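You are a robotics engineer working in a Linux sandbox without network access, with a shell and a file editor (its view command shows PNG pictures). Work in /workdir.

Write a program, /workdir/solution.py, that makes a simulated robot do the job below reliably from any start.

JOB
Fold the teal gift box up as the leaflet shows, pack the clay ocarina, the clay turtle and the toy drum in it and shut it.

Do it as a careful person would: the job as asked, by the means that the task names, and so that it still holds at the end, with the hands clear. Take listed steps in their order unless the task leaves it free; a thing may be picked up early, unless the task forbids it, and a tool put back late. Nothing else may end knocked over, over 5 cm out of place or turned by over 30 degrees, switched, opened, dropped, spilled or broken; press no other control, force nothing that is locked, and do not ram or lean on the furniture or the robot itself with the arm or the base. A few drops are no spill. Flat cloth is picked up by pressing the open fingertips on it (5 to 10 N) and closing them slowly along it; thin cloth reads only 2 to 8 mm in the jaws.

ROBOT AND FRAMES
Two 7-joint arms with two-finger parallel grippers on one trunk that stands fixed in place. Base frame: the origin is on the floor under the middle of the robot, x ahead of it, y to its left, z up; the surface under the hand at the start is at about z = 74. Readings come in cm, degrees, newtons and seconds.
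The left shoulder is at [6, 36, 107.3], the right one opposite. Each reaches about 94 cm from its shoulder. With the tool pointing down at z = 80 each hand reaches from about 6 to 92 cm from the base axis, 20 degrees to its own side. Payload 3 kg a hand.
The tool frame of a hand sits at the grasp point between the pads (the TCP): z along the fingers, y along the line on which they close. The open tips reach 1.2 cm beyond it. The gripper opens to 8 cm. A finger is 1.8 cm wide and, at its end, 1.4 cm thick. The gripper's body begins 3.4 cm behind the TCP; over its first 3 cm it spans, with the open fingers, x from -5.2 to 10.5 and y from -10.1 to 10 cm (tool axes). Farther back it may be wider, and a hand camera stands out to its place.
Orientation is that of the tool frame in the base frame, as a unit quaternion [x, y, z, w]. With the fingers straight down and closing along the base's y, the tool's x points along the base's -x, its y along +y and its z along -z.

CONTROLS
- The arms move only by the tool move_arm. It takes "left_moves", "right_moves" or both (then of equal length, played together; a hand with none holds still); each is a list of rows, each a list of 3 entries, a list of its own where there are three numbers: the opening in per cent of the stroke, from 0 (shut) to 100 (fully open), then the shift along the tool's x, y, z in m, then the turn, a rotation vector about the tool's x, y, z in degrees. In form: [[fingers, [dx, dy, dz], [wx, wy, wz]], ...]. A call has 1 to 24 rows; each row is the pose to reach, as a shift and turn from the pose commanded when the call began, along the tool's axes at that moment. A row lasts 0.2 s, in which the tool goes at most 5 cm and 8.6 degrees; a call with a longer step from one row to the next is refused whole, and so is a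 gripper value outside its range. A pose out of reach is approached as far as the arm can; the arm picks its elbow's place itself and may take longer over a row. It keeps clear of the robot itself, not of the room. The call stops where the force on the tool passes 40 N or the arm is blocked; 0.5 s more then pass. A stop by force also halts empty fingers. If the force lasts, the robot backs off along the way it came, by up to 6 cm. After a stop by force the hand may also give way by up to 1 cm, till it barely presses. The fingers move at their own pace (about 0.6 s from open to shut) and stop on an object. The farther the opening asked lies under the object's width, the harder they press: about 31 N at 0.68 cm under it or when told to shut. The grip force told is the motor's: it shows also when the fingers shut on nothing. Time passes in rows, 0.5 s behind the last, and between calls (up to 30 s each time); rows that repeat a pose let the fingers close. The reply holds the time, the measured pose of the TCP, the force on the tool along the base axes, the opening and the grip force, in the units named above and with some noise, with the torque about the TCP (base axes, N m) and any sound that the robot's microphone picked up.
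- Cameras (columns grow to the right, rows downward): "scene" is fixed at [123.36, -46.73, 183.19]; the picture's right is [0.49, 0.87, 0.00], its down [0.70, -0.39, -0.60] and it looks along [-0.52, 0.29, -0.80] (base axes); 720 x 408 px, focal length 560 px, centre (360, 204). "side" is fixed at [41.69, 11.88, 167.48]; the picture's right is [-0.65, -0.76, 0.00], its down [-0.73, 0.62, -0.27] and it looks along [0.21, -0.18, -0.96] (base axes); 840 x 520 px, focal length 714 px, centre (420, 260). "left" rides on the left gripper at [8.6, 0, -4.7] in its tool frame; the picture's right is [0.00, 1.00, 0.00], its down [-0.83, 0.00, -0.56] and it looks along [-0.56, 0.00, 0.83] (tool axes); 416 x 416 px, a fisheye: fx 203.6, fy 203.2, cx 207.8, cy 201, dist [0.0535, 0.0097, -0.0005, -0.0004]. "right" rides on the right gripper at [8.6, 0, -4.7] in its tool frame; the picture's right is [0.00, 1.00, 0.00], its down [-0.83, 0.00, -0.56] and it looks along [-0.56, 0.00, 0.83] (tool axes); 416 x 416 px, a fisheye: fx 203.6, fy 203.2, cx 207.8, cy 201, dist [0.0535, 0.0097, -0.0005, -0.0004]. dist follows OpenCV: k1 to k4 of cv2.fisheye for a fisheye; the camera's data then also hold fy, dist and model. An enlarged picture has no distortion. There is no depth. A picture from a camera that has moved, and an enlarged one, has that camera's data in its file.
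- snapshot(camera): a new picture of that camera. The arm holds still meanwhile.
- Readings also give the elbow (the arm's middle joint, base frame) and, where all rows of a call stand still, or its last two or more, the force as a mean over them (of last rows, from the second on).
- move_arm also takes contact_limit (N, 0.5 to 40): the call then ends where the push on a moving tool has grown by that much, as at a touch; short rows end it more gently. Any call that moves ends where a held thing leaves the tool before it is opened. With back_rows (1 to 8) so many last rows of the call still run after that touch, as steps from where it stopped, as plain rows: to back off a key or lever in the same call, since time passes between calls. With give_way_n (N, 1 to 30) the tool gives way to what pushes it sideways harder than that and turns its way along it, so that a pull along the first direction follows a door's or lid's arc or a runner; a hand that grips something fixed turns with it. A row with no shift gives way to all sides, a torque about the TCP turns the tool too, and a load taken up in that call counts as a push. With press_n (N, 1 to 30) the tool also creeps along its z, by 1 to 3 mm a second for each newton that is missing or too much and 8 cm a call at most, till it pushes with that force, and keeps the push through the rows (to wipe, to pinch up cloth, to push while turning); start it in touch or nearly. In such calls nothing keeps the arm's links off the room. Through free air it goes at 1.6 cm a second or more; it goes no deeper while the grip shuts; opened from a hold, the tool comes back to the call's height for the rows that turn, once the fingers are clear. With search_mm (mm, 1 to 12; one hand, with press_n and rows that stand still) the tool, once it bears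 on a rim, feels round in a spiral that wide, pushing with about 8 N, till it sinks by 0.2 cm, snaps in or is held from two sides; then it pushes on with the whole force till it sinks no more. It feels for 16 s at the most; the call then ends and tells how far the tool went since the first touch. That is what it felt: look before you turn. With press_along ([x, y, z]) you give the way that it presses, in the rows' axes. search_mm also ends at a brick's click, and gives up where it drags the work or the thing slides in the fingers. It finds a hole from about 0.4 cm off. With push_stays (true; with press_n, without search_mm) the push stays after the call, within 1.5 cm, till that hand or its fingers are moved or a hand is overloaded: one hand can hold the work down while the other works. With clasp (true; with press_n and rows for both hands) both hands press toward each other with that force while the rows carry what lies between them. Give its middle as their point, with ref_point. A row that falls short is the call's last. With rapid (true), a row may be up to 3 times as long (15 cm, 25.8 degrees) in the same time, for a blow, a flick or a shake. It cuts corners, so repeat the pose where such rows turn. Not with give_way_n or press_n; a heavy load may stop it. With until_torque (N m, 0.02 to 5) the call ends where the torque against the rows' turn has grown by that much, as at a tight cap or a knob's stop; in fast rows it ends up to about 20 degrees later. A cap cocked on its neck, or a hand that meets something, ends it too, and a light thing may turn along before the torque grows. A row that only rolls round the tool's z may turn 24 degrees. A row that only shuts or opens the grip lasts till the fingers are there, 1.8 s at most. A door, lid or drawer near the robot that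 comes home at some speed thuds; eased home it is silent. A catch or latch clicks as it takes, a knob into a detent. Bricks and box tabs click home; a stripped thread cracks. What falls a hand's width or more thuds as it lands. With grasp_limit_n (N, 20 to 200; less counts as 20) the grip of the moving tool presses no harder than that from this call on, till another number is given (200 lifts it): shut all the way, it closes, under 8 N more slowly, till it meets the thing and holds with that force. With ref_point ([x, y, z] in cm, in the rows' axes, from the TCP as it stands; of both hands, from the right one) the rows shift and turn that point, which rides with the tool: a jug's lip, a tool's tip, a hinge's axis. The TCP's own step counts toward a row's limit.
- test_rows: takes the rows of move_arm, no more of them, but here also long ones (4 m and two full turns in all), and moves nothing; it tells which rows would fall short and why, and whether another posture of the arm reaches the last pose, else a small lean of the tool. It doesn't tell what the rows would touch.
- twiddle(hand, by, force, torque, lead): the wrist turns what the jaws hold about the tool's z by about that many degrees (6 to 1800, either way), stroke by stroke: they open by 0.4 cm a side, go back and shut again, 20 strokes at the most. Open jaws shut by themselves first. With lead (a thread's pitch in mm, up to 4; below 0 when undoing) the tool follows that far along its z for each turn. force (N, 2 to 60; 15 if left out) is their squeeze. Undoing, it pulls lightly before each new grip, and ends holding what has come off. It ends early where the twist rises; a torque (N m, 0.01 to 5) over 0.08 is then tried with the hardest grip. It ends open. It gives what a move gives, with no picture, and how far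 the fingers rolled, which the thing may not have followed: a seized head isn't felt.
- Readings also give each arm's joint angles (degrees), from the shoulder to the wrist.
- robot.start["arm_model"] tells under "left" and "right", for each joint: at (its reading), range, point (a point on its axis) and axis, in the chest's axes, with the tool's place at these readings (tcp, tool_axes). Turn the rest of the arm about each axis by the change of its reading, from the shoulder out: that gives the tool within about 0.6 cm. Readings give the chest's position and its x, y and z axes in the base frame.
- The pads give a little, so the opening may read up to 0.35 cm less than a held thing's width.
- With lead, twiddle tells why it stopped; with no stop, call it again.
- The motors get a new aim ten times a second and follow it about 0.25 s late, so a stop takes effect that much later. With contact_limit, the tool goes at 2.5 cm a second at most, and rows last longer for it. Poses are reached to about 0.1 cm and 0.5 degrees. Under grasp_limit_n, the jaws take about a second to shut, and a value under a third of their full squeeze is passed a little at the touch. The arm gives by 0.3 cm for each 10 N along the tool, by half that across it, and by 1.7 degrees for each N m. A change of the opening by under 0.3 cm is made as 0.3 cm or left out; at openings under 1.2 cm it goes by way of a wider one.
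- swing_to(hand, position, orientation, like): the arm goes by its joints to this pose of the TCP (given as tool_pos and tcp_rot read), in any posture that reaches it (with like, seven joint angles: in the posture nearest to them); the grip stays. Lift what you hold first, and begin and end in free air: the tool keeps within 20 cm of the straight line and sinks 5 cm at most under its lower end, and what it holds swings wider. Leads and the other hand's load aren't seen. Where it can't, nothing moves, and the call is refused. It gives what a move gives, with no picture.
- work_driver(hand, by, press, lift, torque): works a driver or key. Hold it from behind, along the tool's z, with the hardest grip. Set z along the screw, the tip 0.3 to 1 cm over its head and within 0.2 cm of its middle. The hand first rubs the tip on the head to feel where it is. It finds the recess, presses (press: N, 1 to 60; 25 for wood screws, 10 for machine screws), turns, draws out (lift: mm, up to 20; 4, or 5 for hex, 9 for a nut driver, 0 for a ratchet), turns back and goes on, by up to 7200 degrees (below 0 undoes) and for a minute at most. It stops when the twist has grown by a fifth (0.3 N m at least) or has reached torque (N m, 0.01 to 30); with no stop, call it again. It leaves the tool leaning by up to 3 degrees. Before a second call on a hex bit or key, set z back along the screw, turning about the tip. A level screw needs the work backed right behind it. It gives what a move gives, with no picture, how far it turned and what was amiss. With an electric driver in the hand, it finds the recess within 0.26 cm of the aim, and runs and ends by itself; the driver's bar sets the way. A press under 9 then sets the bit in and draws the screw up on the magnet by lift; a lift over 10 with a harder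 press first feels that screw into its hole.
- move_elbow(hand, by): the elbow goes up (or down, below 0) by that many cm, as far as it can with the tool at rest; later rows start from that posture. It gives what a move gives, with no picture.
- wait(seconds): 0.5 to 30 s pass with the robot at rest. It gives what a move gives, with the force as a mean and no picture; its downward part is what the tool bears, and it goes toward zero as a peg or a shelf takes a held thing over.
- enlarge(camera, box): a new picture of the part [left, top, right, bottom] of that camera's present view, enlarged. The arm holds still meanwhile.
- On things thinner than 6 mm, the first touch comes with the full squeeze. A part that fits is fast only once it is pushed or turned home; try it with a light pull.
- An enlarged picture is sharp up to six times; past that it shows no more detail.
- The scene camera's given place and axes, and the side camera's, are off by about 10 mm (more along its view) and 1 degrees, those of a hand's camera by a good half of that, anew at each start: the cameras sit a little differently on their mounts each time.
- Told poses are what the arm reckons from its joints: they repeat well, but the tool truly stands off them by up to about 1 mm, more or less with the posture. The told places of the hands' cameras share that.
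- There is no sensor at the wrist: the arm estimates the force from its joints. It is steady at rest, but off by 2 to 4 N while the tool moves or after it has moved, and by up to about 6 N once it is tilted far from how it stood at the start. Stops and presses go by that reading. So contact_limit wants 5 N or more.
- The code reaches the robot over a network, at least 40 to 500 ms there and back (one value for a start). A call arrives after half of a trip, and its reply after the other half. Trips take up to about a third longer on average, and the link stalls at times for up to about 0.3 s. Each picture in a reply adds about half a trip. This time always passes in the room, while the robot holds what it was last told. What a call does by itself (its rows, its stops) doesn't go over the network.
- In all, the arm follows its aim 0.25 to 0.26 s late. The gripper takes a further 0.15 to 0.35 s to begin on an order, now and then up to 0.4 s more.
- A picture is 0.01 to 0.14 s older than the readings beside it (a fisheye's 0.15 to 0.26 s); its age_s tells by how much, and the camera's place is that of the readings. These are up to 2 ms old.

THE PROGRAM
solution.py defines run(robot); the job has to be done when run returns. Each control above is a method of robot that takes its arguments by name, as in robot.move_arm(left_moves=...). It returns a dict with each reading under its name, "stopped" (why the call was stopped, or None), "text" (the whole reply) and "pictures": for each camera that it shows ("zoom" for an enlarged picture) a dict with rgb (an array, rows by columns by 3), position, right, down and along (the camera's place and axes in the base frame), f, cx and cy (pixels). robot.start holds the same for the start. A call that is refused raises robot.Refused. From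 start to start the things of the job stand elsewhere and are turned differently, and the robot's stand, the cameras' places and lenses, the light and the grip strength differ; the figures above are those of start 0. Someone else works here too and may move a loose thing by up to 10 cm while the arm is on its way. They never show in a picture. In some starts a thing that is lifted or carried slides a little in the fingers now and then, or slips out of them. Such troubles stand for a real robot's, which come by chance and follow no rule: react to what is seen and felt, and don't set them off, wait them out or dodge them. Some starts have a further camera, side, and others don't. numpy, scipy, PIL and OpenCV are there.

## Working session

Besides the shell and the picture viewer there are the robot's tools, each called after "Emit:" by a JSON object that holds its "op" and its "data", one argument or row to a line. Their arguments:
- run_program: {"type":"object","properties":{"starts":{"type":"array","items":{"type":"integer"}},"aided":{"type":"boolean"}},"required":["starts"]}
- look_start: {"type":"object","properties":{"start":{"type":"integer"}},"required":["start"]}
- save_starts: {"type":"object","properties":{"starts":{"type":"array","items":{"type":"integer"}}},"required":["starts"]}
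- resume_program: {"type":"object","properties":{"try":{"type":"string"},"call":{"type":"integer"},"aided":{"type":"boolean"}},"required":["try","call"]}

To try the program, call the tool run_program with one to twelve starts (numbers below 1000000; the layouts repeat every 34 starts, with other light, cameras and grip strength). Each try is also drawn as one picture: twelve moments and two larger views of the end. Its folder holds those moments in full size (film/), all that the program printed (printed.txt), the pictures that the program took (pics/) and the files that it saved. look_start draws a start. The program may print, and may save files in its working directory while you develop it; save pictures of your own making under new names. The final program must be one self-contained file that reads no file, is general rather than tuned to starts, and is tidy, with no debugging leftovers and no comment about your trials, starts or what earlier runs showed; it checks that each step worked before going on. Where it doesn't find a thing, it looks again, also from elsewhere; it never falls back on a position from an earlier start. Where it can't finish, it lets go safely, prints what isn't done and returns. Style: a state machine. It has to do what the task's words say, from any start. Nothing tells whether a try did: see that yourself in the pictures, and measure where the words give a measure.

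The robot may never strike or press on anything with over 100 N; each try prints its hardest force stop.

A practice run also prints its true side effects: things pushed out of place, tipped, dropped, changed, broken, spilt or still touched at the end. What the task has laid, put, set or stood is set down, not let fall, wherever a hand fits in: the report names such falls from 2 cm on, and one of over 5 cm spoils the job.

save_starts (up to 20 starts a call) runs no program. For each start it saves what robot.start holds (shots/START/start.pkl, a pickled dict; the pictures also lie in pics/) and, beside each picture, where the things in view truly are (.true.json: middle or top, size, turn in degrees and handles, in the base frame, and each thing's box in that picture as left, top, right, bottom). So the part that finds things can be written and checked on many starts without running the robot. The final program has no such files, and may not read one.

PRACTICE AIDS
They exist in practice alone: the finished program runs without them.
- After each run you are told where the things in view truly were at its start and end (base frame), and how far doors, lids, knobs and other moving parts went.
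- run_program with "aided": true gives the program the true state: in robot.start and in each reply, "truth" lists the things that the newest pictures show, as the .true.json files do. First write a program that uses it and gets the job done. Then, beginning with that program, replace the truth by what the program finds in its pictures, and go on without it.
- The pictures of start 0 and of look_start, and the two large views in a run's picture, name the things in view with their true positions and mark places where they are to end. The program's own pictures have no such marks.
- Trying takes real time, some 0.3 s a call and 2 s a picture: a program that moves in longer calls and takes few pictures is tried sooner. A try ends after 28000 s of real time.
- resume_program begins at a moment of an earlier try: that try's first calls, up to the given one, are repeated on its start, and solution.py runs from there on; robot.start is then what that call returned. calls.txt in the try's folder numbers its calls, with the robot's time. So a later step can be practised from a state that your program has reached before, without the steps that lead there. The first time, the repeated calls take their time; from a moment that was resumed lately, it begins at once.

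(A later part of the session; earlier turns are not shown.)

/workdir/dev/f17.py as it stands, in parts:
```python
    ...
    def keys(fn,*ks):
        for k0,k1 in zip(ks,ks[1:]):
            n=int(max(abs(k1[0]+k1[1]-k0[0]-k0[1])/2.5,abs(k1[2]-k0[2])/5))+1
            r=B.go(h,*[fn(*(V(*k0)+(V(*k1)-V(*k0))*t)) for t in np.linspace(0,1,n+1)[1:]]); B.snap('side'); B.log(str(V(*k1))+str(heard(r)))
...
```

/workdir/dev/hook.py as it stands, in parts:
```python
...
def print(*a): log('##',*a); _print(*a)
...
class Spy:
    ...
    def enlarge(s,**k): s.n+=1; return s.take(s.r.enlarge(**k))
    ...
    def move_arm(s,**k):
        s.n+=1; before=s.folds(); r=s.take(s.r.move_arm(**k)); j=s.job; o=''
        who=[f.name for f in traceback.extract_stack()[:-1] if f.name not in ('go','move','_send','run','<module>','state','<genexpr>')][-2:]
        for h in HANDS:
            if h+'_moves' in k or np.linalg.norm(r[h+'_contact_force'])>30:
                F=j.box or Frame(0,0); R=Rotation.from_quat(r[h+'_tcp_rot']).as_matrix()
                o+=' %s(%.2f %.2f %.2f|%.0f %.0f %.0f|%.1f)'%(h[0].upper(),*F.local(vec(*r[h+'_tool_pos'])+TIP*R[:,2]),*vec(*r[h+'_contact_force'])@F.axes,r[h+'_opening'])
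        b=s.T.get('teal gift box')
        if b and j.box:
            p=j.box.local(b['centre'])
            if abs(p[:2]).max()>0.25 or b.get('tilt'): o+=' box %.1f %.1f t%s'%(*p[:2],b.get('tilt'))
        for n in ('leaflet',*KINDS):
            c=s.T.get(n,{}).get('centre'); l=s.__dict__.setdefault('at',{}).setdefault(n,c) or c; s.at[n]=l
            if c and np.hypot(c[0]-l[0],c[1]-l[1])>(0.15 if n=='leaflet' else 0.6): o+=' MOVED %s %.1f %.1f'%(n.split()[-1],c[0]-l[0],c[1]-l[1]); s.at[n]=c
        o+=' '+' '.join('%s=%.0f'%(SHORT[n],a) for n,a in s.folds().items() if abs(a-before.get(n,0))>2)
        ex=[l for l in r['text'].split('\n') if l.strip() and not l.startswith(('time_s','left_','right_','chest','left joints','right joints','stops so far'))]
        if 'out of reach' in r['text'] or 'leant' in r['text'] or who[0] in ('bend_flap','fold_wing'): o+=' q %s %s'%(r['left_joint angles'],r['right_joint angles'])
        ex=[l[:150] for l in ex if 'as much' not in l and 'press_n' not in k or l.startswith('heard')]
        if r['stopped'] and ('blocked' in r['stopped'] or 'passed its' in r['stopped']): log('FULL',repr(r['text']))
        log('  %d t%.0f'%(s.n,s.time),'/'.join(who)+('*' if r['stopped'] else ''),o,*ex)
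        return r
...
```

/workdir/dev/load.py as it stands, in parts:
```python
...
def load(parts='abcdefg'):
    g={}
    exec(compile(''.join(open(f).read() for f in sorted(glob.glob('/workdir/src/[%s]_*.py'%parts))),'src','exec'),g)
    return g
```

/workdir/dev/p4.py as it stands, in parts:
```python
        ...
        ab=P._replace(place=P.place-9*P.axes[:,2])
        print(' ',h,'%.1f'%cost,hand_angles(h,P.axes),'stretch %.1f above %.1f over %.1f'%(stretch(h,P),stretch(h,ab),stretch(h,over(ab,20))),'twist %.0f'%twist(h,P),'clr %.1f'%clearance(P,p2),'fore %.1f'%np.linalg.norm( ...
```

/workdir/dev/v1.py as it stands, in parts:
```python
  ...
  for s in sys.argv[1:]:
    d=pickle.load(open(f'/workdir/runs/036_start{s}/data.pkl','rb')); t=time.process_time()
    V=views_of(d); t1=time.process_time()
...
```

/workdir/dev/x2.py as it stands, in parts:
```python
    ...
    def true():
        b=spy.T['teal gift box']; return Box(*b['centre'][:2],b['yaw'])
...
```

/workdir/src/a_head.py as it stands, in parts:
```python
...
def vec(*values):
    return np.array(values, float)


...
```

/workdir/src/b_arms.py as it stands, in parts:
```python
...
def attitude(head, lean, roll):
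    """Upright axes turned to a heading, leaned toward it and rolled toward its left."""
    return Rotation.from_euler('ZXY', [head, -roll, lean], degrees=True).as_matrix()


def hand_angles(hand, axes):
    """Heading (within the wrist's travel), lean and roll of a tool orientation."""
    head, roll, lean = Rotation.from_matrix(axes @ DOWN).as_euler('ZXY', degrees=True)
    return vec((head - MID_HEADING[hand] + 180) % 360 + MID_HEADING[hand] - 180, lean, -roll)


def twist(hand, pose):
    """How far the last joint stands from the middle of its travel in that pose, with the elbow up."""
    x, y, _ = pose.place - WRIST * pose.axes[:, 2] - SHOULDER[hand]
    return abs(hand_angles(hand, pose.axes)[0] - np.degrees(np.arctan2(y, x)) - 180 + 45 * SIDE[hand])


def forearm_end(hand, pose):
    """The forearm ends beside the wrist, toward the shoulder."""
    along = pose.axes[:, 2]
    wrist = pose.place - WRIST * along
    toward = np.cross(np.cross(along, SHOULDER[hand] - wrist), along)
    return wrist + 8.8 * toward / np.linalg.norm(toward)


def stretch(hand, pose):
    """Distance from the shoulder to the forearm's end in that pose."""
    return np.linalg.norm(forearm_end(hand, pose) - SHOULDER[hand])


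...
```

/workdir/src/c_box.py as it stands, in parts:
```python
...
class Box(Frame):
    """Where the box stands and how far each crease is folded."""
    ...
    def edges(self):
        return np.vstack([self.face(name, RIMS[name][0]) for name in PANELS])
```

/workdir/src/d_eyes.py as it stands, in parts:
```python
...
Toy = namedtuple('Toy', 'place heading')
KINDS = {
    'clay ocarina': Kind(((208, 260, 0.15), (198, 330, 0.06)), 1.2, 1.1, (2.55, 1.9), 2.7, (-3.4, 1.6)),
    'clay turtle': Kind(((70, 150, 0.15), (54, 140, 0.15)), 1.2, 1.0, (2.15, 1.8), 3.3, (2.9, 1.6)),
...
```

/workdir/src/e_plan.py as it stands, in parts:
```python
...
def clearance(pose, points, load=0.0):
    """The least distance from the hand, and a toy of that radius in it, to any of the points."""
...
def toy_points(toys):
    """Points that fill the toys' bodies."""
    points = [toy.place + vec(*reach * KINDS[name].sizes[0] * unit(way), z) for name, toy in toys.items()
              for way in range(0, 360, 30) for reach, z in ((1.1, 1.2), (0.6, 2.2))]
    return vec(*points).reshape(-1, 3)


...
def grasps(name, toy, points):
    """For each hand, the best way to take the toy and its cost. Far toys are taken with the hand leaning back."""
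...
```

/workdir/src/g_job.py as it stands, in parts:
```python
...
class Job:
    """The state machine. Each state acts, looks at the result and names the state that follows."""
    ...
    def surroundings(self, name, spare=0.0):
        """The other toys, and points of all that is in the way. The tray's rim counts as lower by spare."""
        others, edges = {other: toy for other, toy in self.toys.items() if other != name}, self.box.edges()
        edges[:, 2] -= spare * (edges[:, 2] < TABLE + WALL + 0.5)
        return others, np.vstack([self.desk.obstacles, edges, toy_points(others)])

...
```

```bash
cd /workdir/dev; cat > p7.py <<'E'
from v1 import *
from types import SimpleNamespace as NS
np.set_printoptions(precision=1,suppress=True)
for r in sys.argv[1:]:
    c=pickle.load(open('/workdir/runs/'+r,'rb'))
    J=Job.__new__(Job); J.box=b=Box(*c['stand'],c['folds']); J.desk=NS(**c['desk']); J.toys={n:Toy(*t) for n,t in c['toys'].items()}
    n='clay ocarina'
    p2=J.surroundings(n,1.5)[1]; G=grasps(n,J.toys[n],p2); print(r,b.stand,J.toys[n])
    for h,(cost,P) in G.items():
        f=forearm_end(h,P); e=b.edges(); o=J.desk.obstacles; t=toy_points({k:v for k,v in J.toys.items() if k!=n})
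        print(' ',h,'%.1f'%cost,hand_angles(h,P.axes),'stretch %.1f'%stretch(h,P),'twist %.0f'%twist(h,P),'clr %.1f'%clearance(P,p2),'end',f-vec(0,0,74),
          'box %.1f'%np.linalg.norm(e-f,axis=1).min(),e[np.argmin(np.linalg.norm(e-f,axis=1))],'obst %.1f'%np.linalg.norm(o-f,axis=1).min(),o[np.argmin(np.linalg.norm(o-f,axis=1))],'toys %.1f'%np.linalg.norm(t-f,axis=1).min())
E
python3 p7.py 105_start158/ck287.pkl 105_start158/ck301.pkl 103_start156/ck297.pkl; ls ../runs/105_start158/film | head -20; grep -h "leant on" ../runs/0[6-9]*/log.txt ../runs/10*/log.txt | grep -o -E "^ *[0-9]+ t[0-9]+ [a-z_]+/[a-z_*]+|the (left|right) [a-z]+ leant on something, up to [0-9]+ N" | paste - - | head -30; grep -l "leant on" ../runs/*/log.txt
```

```text
105_start158/ck287.pkl [ 61.5 -15.2  88.6] Toy(place=array([83.6,  5.2, 74. ]), heading=np.float64(143.88179097369613))
  left 4.0 [  8.9 -24.    0. ] stretch 69.4 twist 101 clr 3.8 end [67.8  8.4 18.4] box 20.7 [67.6 -7.7 79.2] obst 13.8 [68.5 21.  87. ] toys 17.4
  right 7.8 [353.9 -40.   -0. ] stretch 71.6 twist 95 clr 2.7 end [65.1  0.  14.8] box 12.3 [64.7 -7.6 79.2] obst 19.6 [65.5 17.  79. ] toys 13.6
105_start158/ck301.pkl [ 61.5 -15.2  88.5] Toy(place=array([84.4,  0.1, 74. ]), heading=np.float64(143.68949708830556))
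  left 4.4 [ -6.3 -32.   -0. ] stretch 70.1 twist 114 clr 3.8 end [66.9  6.1 15.7] box 17.3 [66.4 -7.7 79.2] obst 14.5 [67. 19. 83.] toys 14.3
  right 6.7 [338.7 -40.   -0. ] stretch 71.5 twist 82 clr 4.5 end [66.1 -1.5 16. ] box 12.4 [65.8 -7.7 79.2] obst 21.5 [65.5 17.  79. ] toys 15.4
103_start156/ck297.pkl [61.4 -2.7 88.5] Toy(place=array([88.8, 12.4, 74. ]), heading=np.float64(123.9140656093335))
  left 9.2 [ 18.9 -32.   -0. ] stretch 71.0 twist 95 clr 1.6 end [71.2 13.3 16.8] box 14.6 [68.8  4.6 79.3] obst 13.2 [70. 24. 83.] toys 14.9
  right 163.2 [378.9 -40.   -0. ] stretch 78.2 twist 122 clr 1.6 end [70.6  2.9 12.8] box 7.8 [68.7  3.  79.3] obst 20.6 [70. 22. 79.] toys 14.0
00_0s.png
01_41s.png
02_69s.png
03_107s.png
04_141s.png
05_206s.png
06_259s.png
07_367s.png
08_455s.png
09_637s.png
10_748s.png
11_861s.png
  387 t840 shut/send	the left forearm leant on something, up to 16 N
  388 t841 shut/send	the left forearm leant on something, up to 13 N
the left forearm leant on something, up to 17 N	  309 t651 touch/send*
the left forearm leant on something, up to 17 N	the left forearm leant on something, up to 18 N
  323 t674 touch/send*	the left forearm leant on something, up to 18 N
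the left forearm leant on something, up to 43 N	  300 t680 touch/send*
the left forearm leant on something, up to 43 N	the left forearm leant on something, up to 41 N
  315 t705 touch/send*	the left forearm leant on something, up to 41 N
the left forearm leant on something, up to 42 N	  329 t729 touch/send*
the left forearm leant on something, up to 42 N	the left forearm leant on something, up to 44 N
  343 t752 touch/send*	the left forearm leant on something, up to 44 N
  344 t754 free/send	the left forearm leant on something, up to 8 N
the left forearm leant on something, up to 43 N	  357 t778 touch/send*
the left forearm leant on something, up to 43 N	the left forearm leant on something, up to 39 N
  310 t661 touch/send*	the left forearm leant on something, up to 39 N
  311 t662 free/send	the left forearm leant on something, up to 12 N
  294 t634 touch/send	the left forearm leant on something, up to 25 N
  295 t636 grip/send	the left forearm leant on something, up to 26 N
  296 t640 lay_in/send	the left forearm leant on something, up to 24 N
  308 t716 touch/send	the left forearm leant on something, up to 33 N
  309 t719 grip/send	the left forearm leant on something, up to 33 N
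  310 t723 lay_in/send	the left forearm leant on something, up to 21 N
../runs/037_start26/log.txt
../runs/054_start36/log.txt
../runs/065_start68/log.txt
../runs/075_start44/log.txt
../runs/079_start54/log.txt
../runs/079_start94/log.txt
../runs/092_start124/log.txt
../runs/105_start158/log.txt
```

View /workdir/runs/105_start158/film.png

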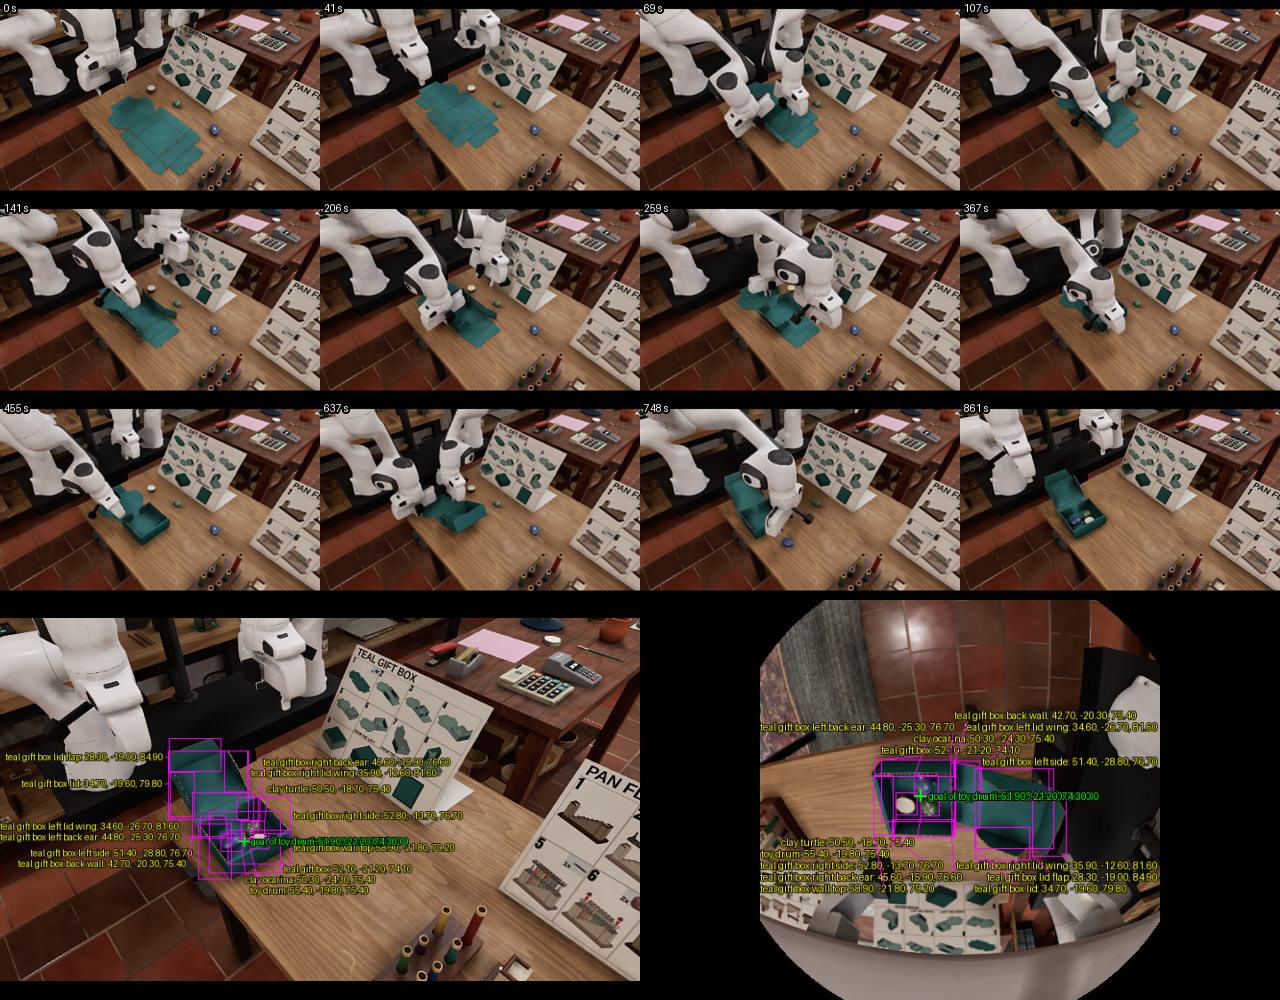

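```bash
cd /workdir/dev; ls; grep -l arm_model *.py; grep -h "leant on" ../runs/075_start44/log.txt ../runs/079_start54/log.txt ../runs/079_start94/log.txt ../runs/092_start124/log.txt ../runs/105_start158/log.txt | grep touch | cut -c1-230; python3 - <<'E'
import pickle,glob,json
s=pickle.load(open(glob.glob('/workdir/shots/*/start.pkl')[0],'rb'))
print(s['arm_model']['left'])
for f in glob.glob('/workdir/shots/22/*/*.true.json')+glob.glob('/workdir/shots/22/*.true.json'):
    for t in json.load(open(f)):
        if t['name']=='leaflet': print(f,t)
E
```

```text
adopt.py
desks.pkl
e1.py
e2.py
e3.py
e4.py
e5.py
e6.py
e7.py
e8.py
ears.py
ends.py
f1.py
f10.py
f11.py
f12.py
f13.py
f14.py
f15.py
f16.py
f17.py
f2.py
f3.py
f4.py
f5.py
f6.py
f7.py
f8.py
f9.py
final_v1.py
final_v2.py
fk.py
hook.py
k1.py
k2.py
leaf.py
lib0.py
lib1.py
load.py
m.py
mkdesk.py
p1.py
p2.py
p3.py
p4.py
p5.py
p6.py
p7.py
p8.py
probe.py
rect.py
s1.py
sub.py
tops.py
v1.py
v10.py
v11.py
v12.py
v13.py
v14.py
v15.py
v16.py
v17.py
v2.py
v3.py
v9.py
x1.py
x10.py
x11.py
x2.py
x3.py
x4.py
x5.py
x6.py
x7.py
x8.py
x9.py
fk.py
x1.py
  309 t651 touch/send*  L(14.49 -16.29 2.41|1 0 -0|7.1)  q [-11.6, 71.9, 45.1, 76.4, -43.6, 31.8, -205.1] [5.7, -24.0, -5.3, 138.7, -2.1, 65.1, -88.1] the left forearm leant on something, up to 17 N stopped in row 5 (left hand): t
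  323 t674 touch/send*  L(14.49 -16.16 1.91|2 -0 0|7.1)  q [-10.3, 71.3, 43.2, 76.4, -41.9, 30.9, -204.2] [-8.8, -23.9, 8.1, 138.5, 3.5, 65.1, -93.0] the left forearm leant on something, up to 18 N stopped in row 5 (left hand): th
  300 t680 touch/send*  L(15.19 -27.13 3.74|-0 -2 2|7.4)  q [7.7, 73.6, 14.2, 51.4, -15.5, 31.7, -183.1] [14.1, -24.7, -12.8, 138.9, -5.7, 65.1, -84.8] the left forearm leant on something, up to 43 N hardest press of base, trunk o
  315 t705 touch/send*  L(15.43 -27.09 3.91|1 -2 0|7.2)  q [6.7, 73.6, 15.5, 51.2, -13.7, 32.9, -189.1] [-5.0, -23.6, 4.6, 138.4, 1.9, 65.2, -92.0] the left forearm leant on something, up to 41 N hardest press of base, trunk or ar
  329 t729 touch/send*  L(14.50 -27.13 3.09|2 -1 1|7.2)  q [11.0, 75.2, 10.2, 48.5, -17.0, 33.0, -169.5] [-3.5, -23.6, 3.2, 138.4, 1.3, 65.1, -91.3] the left forearm leant on something, up to 42 N hardest press of base, trunk or a
  343 t752 touch/send*  L(15.22 -27.56 2.07|2 1 0|7.4)  q [10.3, 78.2, 11.2, 44.6, -16.4, 33.9, -174.3] [-2.1, -23.5, 2.0, 138.3, 0.6, 65.4, -90.8] the left forearm leant on something, up to 44 N hardest press of base, trunk or ar
  357 t778 touch/send*  L(15.06 -27.57 1.42|-1 -0 0|7.4)  q [10.5, 79.7, 11.5, 42.6, -15.6, 34.3, -174.9] [-0.8, -23.5, 0.9, 138.3, 0.0, 65.5, -90.4] the left forearm leant on something, up to 43 N hardest press of base, trunk or 
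  310 t661 touch/send*  L(13.98 -27.56 1.93|-0 -2 -0|7.3)  q [5.1, 77.9, 17.4, 50.7, -14.2, 22.0, -191.0] [13.7, -24.4, -12.2, 138.4, -5.9, 65.7, -84.9] the left forearm leant on something, up to 39 N hardest press of base, trunk 
  294 t634 touch/send  L(22.53 -21.89 1.02|0 -1 1|7.1)  q [13.9, 75.6, 15.2, 48.3, -20.9, 41.7, -169.9] [3.9, -23.8, -3.6, 138.6, -1.5, 65.1, -88.5] the left forearm leant on something, up to 25 N
  308 t716 touch/send  L(16.00 -23.34 1.49|0 1 1|7.2)  q [22.0, 77.6, 5.1, 48.1, -31.0, 25.8, -139.8] [-12.6, -24.4, 11.5, 138.4, 4.9, 65.6, -93.9] the left forearm leant on something, up to 33 N hardest press of base, trunk or ar
{'at': [2.18, -3.85, -0.91, 131.5, -0.18, 52.27, 1.29], 'range': [[-164.0, 164.0], [-99.0, 99.0], [-164.0, 164.0], [6.0, 174.0], [-164.0, 164.0], [-33.0, 179.0], [-209.0, 119.0]], 'point': [[6.0, 36.0, 0.0], [6.0, 36.0, 0.0], [3.88, 36.08, 31.53], [12.11, 35.9, 32.08], [47.54, 35.09, 15.16], [47.54, 35.09, 15.16], [56.36, 34.9, 4.48]], 'axis': [[0.0, 0.0, -1.0], [0.038, 0.9993, 0.0], [0.0672, -0.0026, -0.9977], [0.0222, 0.9998, -0.0011], [-0.7916, 0.0182, 0.6107], [0.0241, 0.9997, 0.0015], [-0.0016, -0.0014, 1.0]], 'slides': [False, False, False, False, False, False, False], 'tcp': [56.37, 34.91, -5.52], 'tool_axes': [[-1.0, 0.0016, -0.0016], [0.0016, 1.0, 0.0014], [0.0016, 0.0014, -1.0]]}Traceback (most recent call last):
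  File "<stdin>", line 6, in <module>
TypeError: string indices must be integers, not 'str'
```

```bash
cd /workdir/dev; cat fk.py; cat leaf.py | head -30; ls ../shots/22/ ../shots/22/* | head -20; python3 - <<'E'
import glob,json
for f in glob.glob('/workdir/shots/22/**/*.true.json',recursive=True):
    d=json.load(open(f)); print(d.keys())
    for k,v in d.items():
        if isinstance(v,list):
            for t in v:
                if isinstance(t,dict) and t.get('name')=='leaflet': print(t)
E
```

```text
from v1 import *
import glob,json,re
st=pickle.load(open(sorted(glob.glob('/workdir/shots/*/start.pkl'))[0],'rb')); M=st['arm_model']
def fk(hand,q):
    m=M[hand]; J=m['joints'] if 'joints' in m else m; R=np.eye(3); t=np.zeros(3); out=[]
    for j,a in zip(J,q):
        p,ax=R@vec(*j['point'])+t,R@vec(*j['axis']); out.append((p+(0,0,107.3),ax))
        r=Rotation.from_rotvec(ax*np.radians(a-j['at'])).as_matrix(); R=r@R; t=r@(t-p)+p
    return out,R@vec(*m['tcp'])+t+(0,0,107.3)
if __name__=='__main__':
    print(M['left'].keys() if hasattr(M['left'],'keys') else M['left'])
    print([(j['range']) for j in M['left']['joints']])
    for f in glob.glob('/workdir/shots/22/pics/*scene*.true.json')+glob.glob('/workdir/shots/22/*.true.json'):
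        print([t for t in (json.load(open(f)) if isinstance(json.load(open(f)),list) else json.load(open(f)).get('things',[])) if t['name']=='leaflet']); break
    cases=[('124 lean',[14.0,75.6,15.2,48.3,-21.0,41.8,-169.7],(55.9,23.6,-2))]
    for r,l in (('079_start54',(62.4,29.2,-4)),('079_start94',(65,32.3,0)),('075_start44',(59.5,23.5,-2))):
        s=[x for x in open('/workdir/runs/%s/log.txt'%r) if x.startswith('FULL')][0]
        cases.append((r,eval(re.search(r'left_joint angles: (\[.*?\])',s).group(1)),l))
    for n,q,(x,y,yaw) in cases:
        J,tcp=fk('left',q); c,ax=J[5]; N=attitude(yaw,0,0)@vec(0,-0.88,0.47)
        print(n,q,'tcp',tcp,'elbow',J[3][0],'J6',c,ax,'dist %.1f'%((c-(x,y,87.3))@N),'ax.n %.2f'%(ax@N),'along %.1f'%(c[0]-x))
import pickle,glob,sys
for r in sorted(sum((glob.glob('/workdir/runs/%s*'%a) for a in sys.argv[1:]),[])):
    last=None; o=''
    for f in sorted(glob.glob(r+'/look*.pkl')):
        t=pickle.load(open(f,'rb'))['truth'].get('leaflet')
        if t and (last is None or max(abs(a-b) for a,b in zip(t['centre'],last))>0.15): o+=' %s:%s'%(f[-7:-4],t['centre'][:2]); last=t['centre']
    print(r[-11:],o)
../shots/22/start.pkl

../shots/22/:
pics
start.pkl

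../shots/22/pics:
000_left.json
000_left.png
000_left.true.json
000_right.json
000_right.png
000_right.true.json
000_scene.json
000_scene.png
000_scene.true.json
000_side.json
000_side.png
000_side.true.json
dict_keys(['time_s', 'things'])
{'name': 'leaflet', 'centre': [55.9, 23.6, 87.3], 'size': [42.0, 19.3, 26.5], 'yaw': -2.0, 'tilt': 0, 'foot_top_z': [74.0, 100.5], 'box': [215, 0, 499, 150]}
dict_keys(['time_s', 'things'])
{'name': 'leaflet', 'centre': [55.9, 23.6, 87.3], 'size': [42.0, 19.3, 26.5], 'yaw': -2.0, 'tilt': 0, 'foot_top_z': [74.0, 100.5], 'box': [406, 86, 563, 254]}
dict_keys(['time_s', 'things'])
{'name': 'leaflet', 'centre': [55.9, 23.6, 87.3], 'size': [42.0, 19.3, 26.5], 'yaw': -2.0, 'tilt': 0, 'foot_top_z': [74.0, 100.5], 'box': [329, 61, 446, 344]}
dict_keys(['time_s', 'things'])
{'name': 'leaflet', 'centre': [55.9, 23.6, 87.3], 'size': [42.0, 19.3, 26.5], 'yaw': -2.0, 'tilt': 0, 'foot_top_z': [74.0, 100.5], 'box': [208, -49, 448, 342]}
```

```bash
cd /workdir/dev; cat > k3.py <<'E'
from v1 import *
import glob,json,re
np.set_printoptions(precision=1,suppress=True,linewidth=200)
M=pickle.load(open(sorted(glob.glob('/workdir/shots/*/start.pkl'))[0],'rb'))['arm_model']
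def fk(hand,q):
    m=M[hand]; R=np.eye(3); t=np.zeros(3); out=[]
    for p0,a0,at,a in zip(m['point'],m['axis'],m['at'],q):
        p,ax=R@vec(*p0)+t,R@vec(*a0); out.append((p+(0,0,107.3),ax))
        r=Rotation.from_rotvec(ax*np.radians(a-at)).as_matrix(); R=r@R; t=r@(t-p)+p
    return out,R@vec(*m['tcp'])+t+(0,0,107.3)
def leaflet(layout):
    for f in glob.glob('/workdir/shots/%d/pics/*.true.json'%layout):
        for t in json.load(open(f))['things']:
            if t['name']=='leaflet': return t
def face(t):
    R=attitude(t['yaw'],0,0); return np.array([vec(*t['centre'][:2],74)+R@vec(x,-t['size'][1]/2+0.53*z,z) for x in np.arange(-21,21.1,0.5) for z in np.arange(0,26.6,0.5)])
if __name__=='__main__':
  for r in ('075_start44','079_start54','079_start94','092_start124','105_start158'):
    t=leaflet(int(r.split('start')[1])%34); F=face(t); print(r,t['centre'],t['size'],t['yaw'])
    for l in open('/workdir/runs/%s/log.txt'%r):
        if 'leant on' in l and 'touch' in l:
            q=eval(re.search(r' q (\[.*?\])',l).group(1)); J,tcp=fk('left',q); c,ax=J[5]; fa=J[4][1]; e=J[3][0]
            d=lambda p:np.linalg.norm(F-p,axis=1).min()
            line=lambda off:[round(d(c+fa*s+ax*off),1) for s in (0,10,20,30,38)]
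            print('  tcp',tcp,'E',e,'W',c,'ax',ax,'axis',line(0),'+8',line(8),'-8',line(-8))
E
python3 k3.py
```

```text
075_start44 [59.5, 23.5, 87.3] [42.0, 19.3, 26.5] -2.0
  tcp [77.6  4.8 77.5] E [ 38.4  36.7 111.6] W [66.9 16.9 93.1] ax [ 0.6  0.8 -0.2] axis [np.float64(6.0), np.float64(3.7), np.float64(4.3), np.float64(11.8), np.float64(18.2)] +8 [np.float64(0.3), np.float64(2.5), np.float64(7.5), np.float64(15.3), np.float64(21.7)] -8 [np.float64(12.2), np.float64(9.9), np.float64(8.0), np.float64(11.4), np.float64(16.6)]
  tcp [77.5  4.7 77.1] E [ 38.4  36.1 111.7] W [66.7 16.7 92.8] ax [ 0.6  0.8 -0.2] axis [np.float64(6.1), np.float64(4.0), np.float64(4.2), np.float64(11.6), np.float64(18.0)] +8 [np.float64(0.2), np.float64(2.3), np.float64(7.1), np.float64(14.9), np.float64(21.3)] -8 [np.float64(12.3), np.float64(10.2), np.float64(8.3), np.float64(11.5), np.float64(16.7)]
079_start54 [62.4, 29.2, 87.3] [42.0, 19.3, 26.5] -4.0
  tcp [88.4 12.7 78.9] E [ 38.   29.6 108.5] W [72.8 18.8 94. ] ax [ 0.4  0.9 -0. ] axis [np.float64(9.4), np.float64(9.8), np.float64(10.3), np.float64(12.1), np.float64(15.2)] +8 [np.float64(2.6), np.float64(3.0), np.float64(4.7), np.float64(10.0), np.float64(14.6)] -8 [np.float64(16.2), np.float64(16.7), np.float64(17.1), np.float64(17.6), np.float64(19.2)]
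  tcp [88.4 13.  79. ] E [ 38.1  30.  108.6] W [73.  19.2 94.3] ax [ 0.3  0.9 -0.1] axis [np.float64(9.1), np.float64(9.5), np.float64(9.9), np.float64(11.9), np.float64(15.1)] +8 [np.float64(2.1), np.float64(2.4), np.float64(4.3), np.float64(9.8), np.float64(14.4)] -8 [np.float64(16.2), np.float64(16.5), np.float64(16.9), np.float64(17.5), np.float64(19.1)]
  tcp [88.3 12.  78.1] E [ 37.8  28.3 107.5] W [72.7 17.3 93.4] ax [0.4 0.9 0.1] axis [np.float64(10.4), np.float64(10.9), np.float64(11.4), np.float64(12.6), np.float64(15.1)] +8 [np.float64(4.0), np.float64(4.5), np.float64(5.5), np.float64(9.9), np.float64(14.2)] -8 [np.float64(16.8), np.float64(17.3), np.float64(17.8), np.float64(18.2), np.float64(19.3)]
  tcp [88.8 12.7 77.1] E [ 37.8  28.6 105.8] W [73.1 18.  92.4] ax [0.4 0.9 0.1] axis [np.float64(9.3), np.float64(9.7), np.float64(10.2), np.float64(11.1), np.float64(13.5)] +8 [np.float64(2.7), np.float64(3.2), np.float64(3.9), np.float64(8.1), np.float64(12.4)] -8 [np.float64(15.8), np.float64(16.3), np.float64(16.8), np.float64(17.2), np.float64(18.0)]
  tcp [88.8 12.5 76.6] E [ 37.7  28.4 105. ] W [73.1 17.8 91.8] ax [0.4 0.9 0. ] axis [np.float64(9.2), np.float64(9.6), np.float64(10.0), np.float64(10.7), np.float64(12.8)] +8 [np.float64(2.6), np.float64(3.0), np.float64(3.4), np.float64(7.3), np.float64(11.5)] -8 [np.float64(15.8), np.float64(16.2), np.float64(16.6), np.float64(17.1), np.float64(17.7)]
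079_start94 [65.0, 32.3, 87.3] [42.0, 19.3, 26.5] 0.0
  tcp [89.5 13.5 76.9] E [ 38.2  30.6 106.2] W [72.3 20.2 89.8] ax [ 0.3  0.9 -0.1] axis [np.float64(9.5), np.float64(9.6), np.float64(9.8), np.float64(10.2), np.float64(12.8)] +8 [np.float64(2.5), np.float64(2.6), np.float64(2.7), np.float64(6.2), np.float64(11.2)] -8 [np.float64(16.6), np.float64(16.7), np.float64(16.8), np.float64(17.0), np.float64(18.0)]
092_start124 [55.9, 23.6, 87.3] [42.0, 19.3, 26.5] -2.0
  tcp [83.7  5.3 76.2] E [ 37.1  26.1 107.4] W [70.9 11.5 93.7] ax [0.5 0.9 0.1] axis [np.float64(10.9), np.float64(10.3), np.float64(9.5), np.float64(10.5), np.float64(13.6)] +8 [np.float64(4.9), np.float64(4.2), np.float64(4.5), np.float64(9.7), np.float64(14.6)] -8 [np.float64(17.0), np.float64(16.3), np.float64(15.6), np.float64(15.1), np.float64(16.0)]
105_start158 [55.9, 23.6, 87.3] [42.0, 19.3, 26.5] -2.0
  tcp [84.6  0.2 76.6] E [ 36.   23.1 106.1] W [68.6  7.7 90.4] ax [0.6 0.7 0.3] axis [np.float64(12.8), np.float64(12.5), np.float64(12.2), np.float64(12.1), np.float64(13.9)] +8 [np.float64(9.0), np.float64(8.7), np.float64(8.4), np.float64(10.8), np.float64(14.8)] -8 [np.float64(16.6), np.float64(16.4), np.float64(16.1), np.float64(15.8), np.float64(15.7)]
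```

```bash
cd /workdir; cat > solution.py <<'E'
def run(robot):
    print(robot.start['text'])
    for cam in ('scene','side'):
        try:
            robot.snapshot(camera=cam)
        except Exception as e: print(e)
    robot.enlarge(camera='scene',box=[200,20,560,300])
    robot.snapshot(camera='right')
E
tail -3 runs/105_start158/calls.txt; sed -n 306,311p runs/105_start158/calls.txt
```

```text
375 860.1 s swing_to
376 860.4 s enlarge
377 860.9 s enlarge
306 711.4 s enlarge
307 713.8 s move_arm
308 715.8 s move_arm
309 718.9 s move_arm
310 723.4 s move_arm
311 725.2 s move_arm
```

Emit:
{"op": "resume_program", "data": {
  "try": "105_start158",
  "call": 308,
  "aided": true
}}

```text
start 158: the program ran to its end; ended at 718 s after 4 calls; force stops 0; side effects: gift box leaflet is still touched; picture: runs/106_start158/film.png
truly, at the start (base frame, cm): teal gift box middle [69.8, -14.3, 74.1], turned 92.0 degrees; clay ocarina middle [83.7, 5.3, 75.1], turned 147.0 degrees; teal gift box inside top [69.7, -14.3, 74.3], turned 92.0 degrees; clay turtle middle [61.6, 4.7, 75.1], turned 1.0 degrees; toy drum middle [44.4, 2.0, 75.1], turned 168.0 degrees; leaflet middle [55.9, 23.6, 87.3], turned -2.0 degrees; teal gift box left back ear middle [60.4, -24.8, 74.1], turned to 0.0 degrees (shut 90.0, open 0.0); teal gift box left lid wing middle [50.8, -24.0, 74.1], turned to 0.0 degrees (shut 90.0, open 0.0); teal gift box back wall middle [60.1, -14.6, 74.1], turned to -0.0 degrees (shut 90.0, open 0.0); teal gift box lid middle [50.9, -14.8, 74.1], turned to 0.0 degrees (shut 90.0, open 0.0); teal gift box left side middle [70.1, -24.5, 74.1], turned to -0.0 degrees (shut 90.0, open 0.0); teal gift box lid flap middle [42.2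, -15.1, 74.1], turned to 0.0 degrees (shut 90.0, open 0.0); teal gift box right lid wing middle [50.4, -5.7, 74.1], turned to 0.0 degrees (shut 90.0, open 0.0); teal gift box right back ear middle [59.9, -4.4, 74.1], turned to 0.0 degrees (shut 90.0, open 0.0); teal gift box left front ear middle [79.8, -24.3, 74.1], turned to -0.0 degrees (shut 90.0, open 0.0); teal gift box right side middle [69.6, -4.1, 74.1], turned to -0.0 degrees (shut 90.0, open 0.0)
truly, at the end (base frame, cm): teal gift box middle [61.4, -15.4, 74.1], turned 88.0 degrees; clay ocarina middle [84.7, 0.1, 75.1], turned 149.0 degrees; teal gift box inside top [61.2, -15.4, 74.3], turned 88.0 degrees; clay turtle middle [61.6, 4.7, 75.1], turned 1.0 degrees; toy drum middle [44.4, 2.1, 75.1], turned 168.0 degrees; flute pipe middle [95.8, -9.0, 79.8], turned 0.0 degrees; flute pipe middle [100.2, -6.5, 81.2], turned 0.0 degrees; flute pipe middle [95.8, -14.0, 78.0], turned 0.0 degrees; flute pipe middle [100.2, -11.5, 79.0], turned 0.0 degrees; teal gift box front wall middle [68.6, -15.6, 76.7], turned to 89.5 degrees (shut 90.0, open 0.0); flute pipe middle [95.8, -19.0, 79.5], turned 0.0 degrees; teal gift box wall top middle [68.3, -15.6, 79.3], turned to 81.9 degrees (shut 90.0, open 0.0); teal gift box inner wall middle [67.9, -15.5, 76.8], turned to 97.2 degrees (shut 90.0, open 0.0); flute pipe middle [100.2, -16.5, 78.5], turned 0.0 degrees; teal gift box right side middle [61.6, -7.8, 76.7], turned to 91.4 degrees (shut 90.0, open 0.0); flute pipe middle [100.2, -21.5, 80.5], turned 0.0 degrees
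truly, parts that move: teal gift box left back ear turns from 90 (shut) to 0 (open) degrees: 0 at the start, 0 to 89.2 on the way, 89.2 at the end; teal gift box left lid wing turns from 90 (shut) to 0 (open) degrees: 0 at the start, 0 to 93.5 on the way, 93.5 at the end; teal gift box back wall turns from 90 (shut) to 0 (open) degrees: -0 at the start, -0 to 27.9 on the way, 27.9 at the end; teal gift box lid turns from 90 (shut) to 0 (open) degrees: 0 at the start, -0.4 to 0 on the way, -0.4 at the end; teal gift box left side turns from 90 (shut) to 0 (open) degrees: -0 at the start, -0 to 90.6 on the way, 90.6 at the end; teal gift box lid flap turns from 90 (shut) to 0 (open) degrees: 0 at the start, 0 to 47.6 on the way, 47.6 at the end; teal gift box right lid wing turns from 90 (shut) to 0 (open) degrees: 0 at the start, 0 to 93.1 on the way, 93.1 at the end; teal gift box right back ear turns from 90 (shut) to 0 (open) degrees: 0 at the start, 0 to 87.6 on the way, 87.6 at the end
time_s: 715.8
left_tool_pos: [84.58, 0.23, 76.55]
left_tcp_rot: [0.959, -0.051, 0.279, 0.017]
left_contact_force: [-1.2, 0.5, 1.3]
left_torque: [0.24, -0.06, -0.13]
left_opening: 7.2
left_grasp_force: 0.1
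left_joint angles: [22.0, 77.6, 5.1, 48.1, -31.0, 25.8, -139.8]
left_elbow: [36.0, 23.1, 105.98]
right_tool_pos: [47.85, -36.02, 110.33]
right_tcp_rot: [-0.705, 0.709, -0.002, -0.002]
right_contact_force: [1.3, 0.6, 0.8]
right_torque: [0.09, 0.02, 0.12]
right_opening: 8.0
right_grasp_force: 0.0
right_joint angles: [-12.6, -24.4, 11.5, 138.4, 4.9, 65.6, -93.9]
right_elbow: [0.81, -33.21, 139.39]
left joints allow a turn about the tool's z of: [70.0, -290.0]
the left forearm leant on something, up to 33 N
chest position: [-0.04, -0.01, 107.31]
chest axes: [[1.0, 0.0, 0.0005], [0.0, 1.0, 0.0001], [-0.0005, -0.0001, 1.0]]
hardest press of base, trunk or arm so far: 32 N
```

```bash
cd /workdir; cp dev/final_v2.py solution.py; ls runs/106_start158/pics | tail -12; python3 - <<'E'
from PIL import Image
import glob
f=sorted(glob.glob('/workdir/runs/106_start158/pics/*.png'))[-4:]
ims=[Image.open(x).convert('RGB') for x in f]; print(f,[i.size for i in ims])
W=sum(i.width for i in ims[:2]); o=Image.new('RGB',(1600,1100)); x=y=0
for k,i in enumerate(ims): o.paste(i,((k%2)*800,(k//2)*530))
o.save('/tmp/lean.png')
E
```

```text
360_scene.json
360_scene.png
361_side.json
361_side.png
362_zoom.json
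362_zoom.png
363_right.json
363_right.png
['/workdir/runs/106_start158/pics/360_scene.png', '/workdir/runs/106_start158/pics/361_side.png', '/workdir/runs/106_start158/pics/362_zoom.png', '/workdir/runs/106_start158/pics/363_right.png'] [(720, 408), (840, 520), (720, 408), (416, 416)]
```

View /tmp/lean.png

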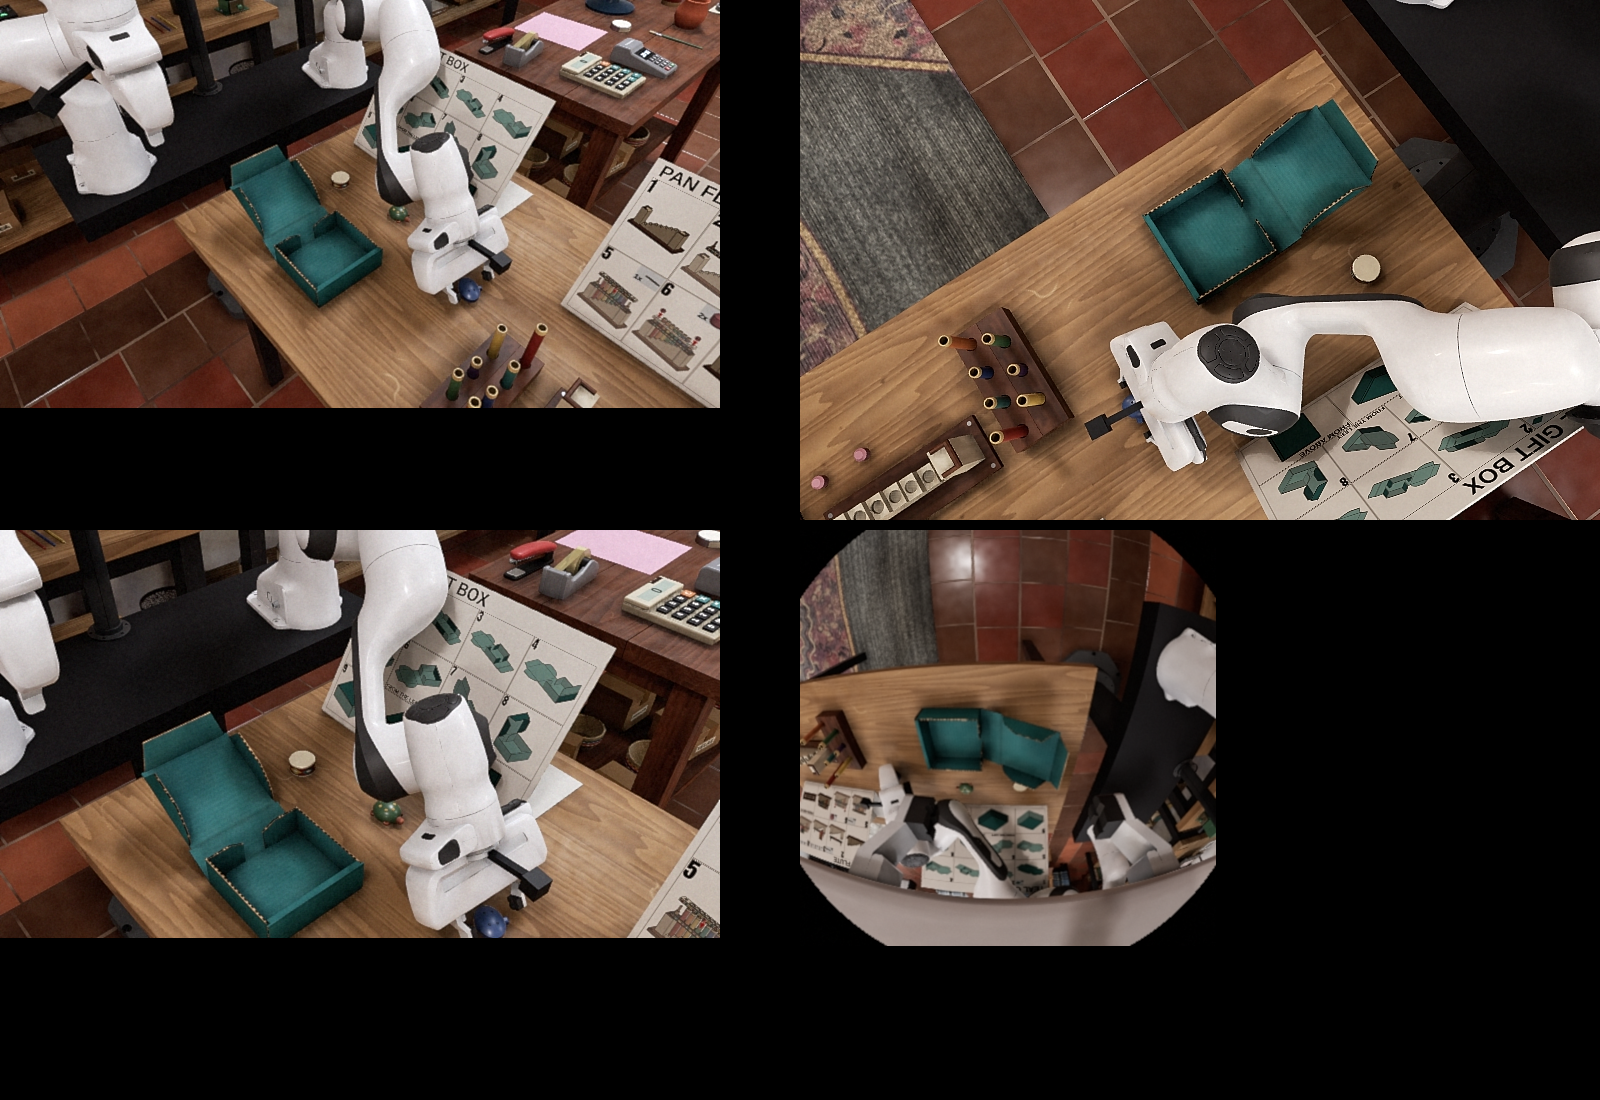

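```bash
cd /workdir/dev; python3 - <<'E'
import json,numpy as np
c=json.load(open('/workdir/runs/106_start158/pics/360_scene.json'))
def bp(c,u,v,z):
    r=np.array(c['along'])+np.array(c['right'])*(u-c['cx'])/c['f']+np.array(c['down'])*(v-c['cy'])/c['f']; p=np.array(c['position']); return (p+r*(z-p[2])/r[2]).round(1)
print(bp(c,556,101,100.5),bp(c,450,52,100.5),bp(c,354,148,74),bp(c,534,196,74),bp(c,398,214,75))
c=json.load(open('/workdir/runs/106_start158/pics/361_side.json'))
print(bp(c,783,428,100.5),bp(c,640,515,100.5),bp(c,440,452,74),bp(c,672,303,74),bp(c,566,268,76.2))
E
```

```text
[ 77.5  26.4 100.5] [ 52.1  27.2 100.5] [37.1 13.2 74. ] [77.6 31.5 74. ] [61.8  3.9 75. ]
[ 42.   30.  100.5] [ 60.2  28.3 100.5] [74.7 14.  74. ] [32.5 16.  74. ] [43.4  2.4 76.2]
```

```bash
cd /workdir/dev; head -8 v1.py; diff <(sed -n '/^def grasps/,/^def stowed/p' final_v1.py) <(sed -n '/^def grasps/,/^def stowed/p' final_v2.py); grep -n "REACH\b.*=\|FOREARM_ROOM =" final_v1.py; sed -n '/^def stretch/,/^def safe/p' final_v1.py; ls -d ../runs/08[0-9]* ../runs/09* ../runs/10[01]* | tr '\n' ' '; for r in ../runs/08[1-4]* ../runs/092* ../runs/100*; do echo $r; grep -E "elbow|touch/send|Trouble" $r/log.txt | head -4 | cut -c1-200; done
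```

```text
import pickle,sys,time,load
globals().update(load.load())
np.set_printoptions(precision=2,suppress=True,linewidth=200)
def views_of(d): return [View(h,d[k+h],d[k+h]['tool'][1]) for k in ('surveyz_','lookz_') for h in HANDS]
def draw(v,box):
    im=cv2.resize(v.rgb[...,::-1].clip(0,255).astype(np.uint8),None,fx=2,fy=2)
    im[cv2.resize(v.unknown.astype(np.uint8),None,fx=2,fy=2)>0]//=2
    for n,p in v.skyline(box).items():
11c11,12
<                     cost = (3 * lack(REACH, stretch(hand, pose)) - lean / 12 + 0.4 * (7.2 - opening)
---
>                     span = stretch(hand, pose)
>                     cost = (1.5 * lack(REACH, span) + 20 * lack(FULL_REACH, span) - lean / 12 + 0.4 * (7.2 - opening)
54:REACH = 78.0            # comfortable distance from shoulder to wrist
56:FOREARM_ROOM = 12.5     # from the middle of the forearm's end to anything beside it
def stretch(hand, pose):
    """Distance from the shoulder to the wrist in that pose."""
    return np.linalg.norm(pose.place - WRIST * pose.axes[:, 2] - SHOULDER[hand])


def twist(hand, pose):
    """How far the last joint stands from the middle of its travel in that pose, with the elbow up."""
    x, y, _ = pose.place - WRIST * pose.axes[:, 2] - SHOULDER[hand]
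    return abs(hand_angles(hand, pose.axes)[0] - np.degrees(np.arctan2(y, x)) - 180 + 45 * SIDE[hand])


def forearm_end(hand, pose):
    """The forearm ends beside the wrist, toward the shoulder."""
    along = pose.axes[:, 2]
    wrist = pose.place - WRIST * along
    toward = np.cross(np.cross(along, SHOULDER[hand] - wrist), along)
    return wrist + 8.8 * toward / np.linalg.norm(toward)


def safe_drop(z):
../runs/081_start54 ../runs/082_start94 ../runs/083_start56 ../runs/084_start65 ../runs/085_start102 ../runs/085_start107 ../runs/085_start112 ../runs/085_start117 ../runs/085_start119 ../runs/085_start121 ../runs/085_start122 ../runs/085_start124 ../runs/085_start128 ../runs/085_start133 ../runs/085_start134 ../runs/085_start135 ../runs/086_start124 ../runs/087_start121 ../runs/088_start134 ../runs/089_start121 ../runs/090_start122 ../runs/091_start135 ../runs/092_start124 ../runs/093_start134 ../runs/094_start122 ../runs/095_start134 ../runs/096_start121 ../runs/097_start124 ../runs/098_start124 ../runs/099_start134 ../runs/100_start124 ../runs/101_start121 ../runs/081_start54
  296 t672 swing left elbow [25.2, 53.8, -6.6, 76.1, -48.8, 28.8, -96.5] [25.1, 53.7, -6.6, 76.1, -48.7, 28.8, -96.6]  SHORT
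  300 t678 touch/send  L(15.35 -27.59 1.05|1 1 1|7.2) 
  304 t688 touch/send*  L(-1.79 1.57 2.09|-1 -1 1|5.0) 
  314 t703 swing left elbow [18.3, 33.0, 6.2, 100.9, -14.3, 49.8, -58.6] [18.2, 33.0, 6.3, 100.9, -14.3, 49.8, -58.7]  SHORT
../runs/082_start94
  306 t656 swing left elbow [10.9, 52.6, 6.9, 78.3, -39.3, 22.9, -130.1] [10.9, 52.6, 6.9, 78.3, -39.3, 22.9, -130.1]  SHORT
  310 t661 touch/send  L(14.02 -27.29 1.08|1 -1 0|7.2) 
  314 t672 touch/send*  L(-2.22 1.56 1.93|1 -0 1|4.9) 
  324 t686 swing left elbow [17.1, 29.7, 4.2, 105.7, -11.4, 49.9, -46.9] [17.1, 29.7, 4.2, 105.7, -11.4, 49.9, -46.9]  SHORT
../runs/083_start56
  321 t794 touch/send  R(13.40 0.02 0.75|0 -1 -1|7.3) box -0.0 0.3 t0 
  326 t811 touch/send*  R(3.38 1.61 0.98|-1 -0 -1|4.2) box -0.0 0.3 t0 
  340 t841 touch/send  R(10.60 10.14 0.93|-0 -1 1|7.2) box -0.0 0.3 t0 
  344 t853 touch/send*  R(1.31 -1.49 1.87|0 -0 0|4.1) box -0.0 0.3 t0 
../runs/084_start65
  141 t338 touch/send*  L(-0.07 6.95 5.89|-0 1 0|8.0) ls=76
  154 t373 touch/send*  R(-3.12 -6.76 1.19|0 -2 0|0.9) box 0.3 0.1 t0 
../runs/092_start124
  290 t628 swing left elbow [4.7, 56.7, 25.7, 69.2, -30.2, 43.8, -163.4] [10.5, 54.7, 16.7, 69.9, -20.0, 41.8, -167.9]  SHORT
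  294 t634 touch/send  L(22.53 -21.89 1.02|0 -1 1|7.1)  q [13.9, 75.6, 15.2, 48.3, -20.9, 41.7, -169.9] [3.9, -23.8, -3.6, 138.6, -1.5, 65.1, -88.5] the left forearm leant on something, up to 25 N
  298 t644 touch/send*  L(-1.67 1.50 1.31|-2 -0 1|4.4) 
  309 t660 swing left elbow [27.8, 28.9, 1.8, 108.4, -0.8, 42.8, 27.8] [27.8, 28.8, 1.8, 108.5, -0.9, 42.8, 27.8]  SHORT
../runs/100_start124
  290 t627 swing left elbow [13.7, 52.7, 15.3, 74.5, -40.8, 39.2, -120.0] [23.9, 51.3, 1.0, 75.7, -25.1, 35.4, -127.0]  SHORT
  294 t632 touch/send  L(22.42 -21.75 0.88|-0 -0 1|7.1) 
  298 t642 touch/send*  L(-1.90 1.67 1.60|-1 -1 0|4.3) 
  309 t658 swing left elbow [28.0, 28.8, 1.7, 108.4, -1.4, 42.9, 23.2] [28.0, 28.7, 1.7, 108.5, -1.4, 42.9, 23.2]  SHORT
```

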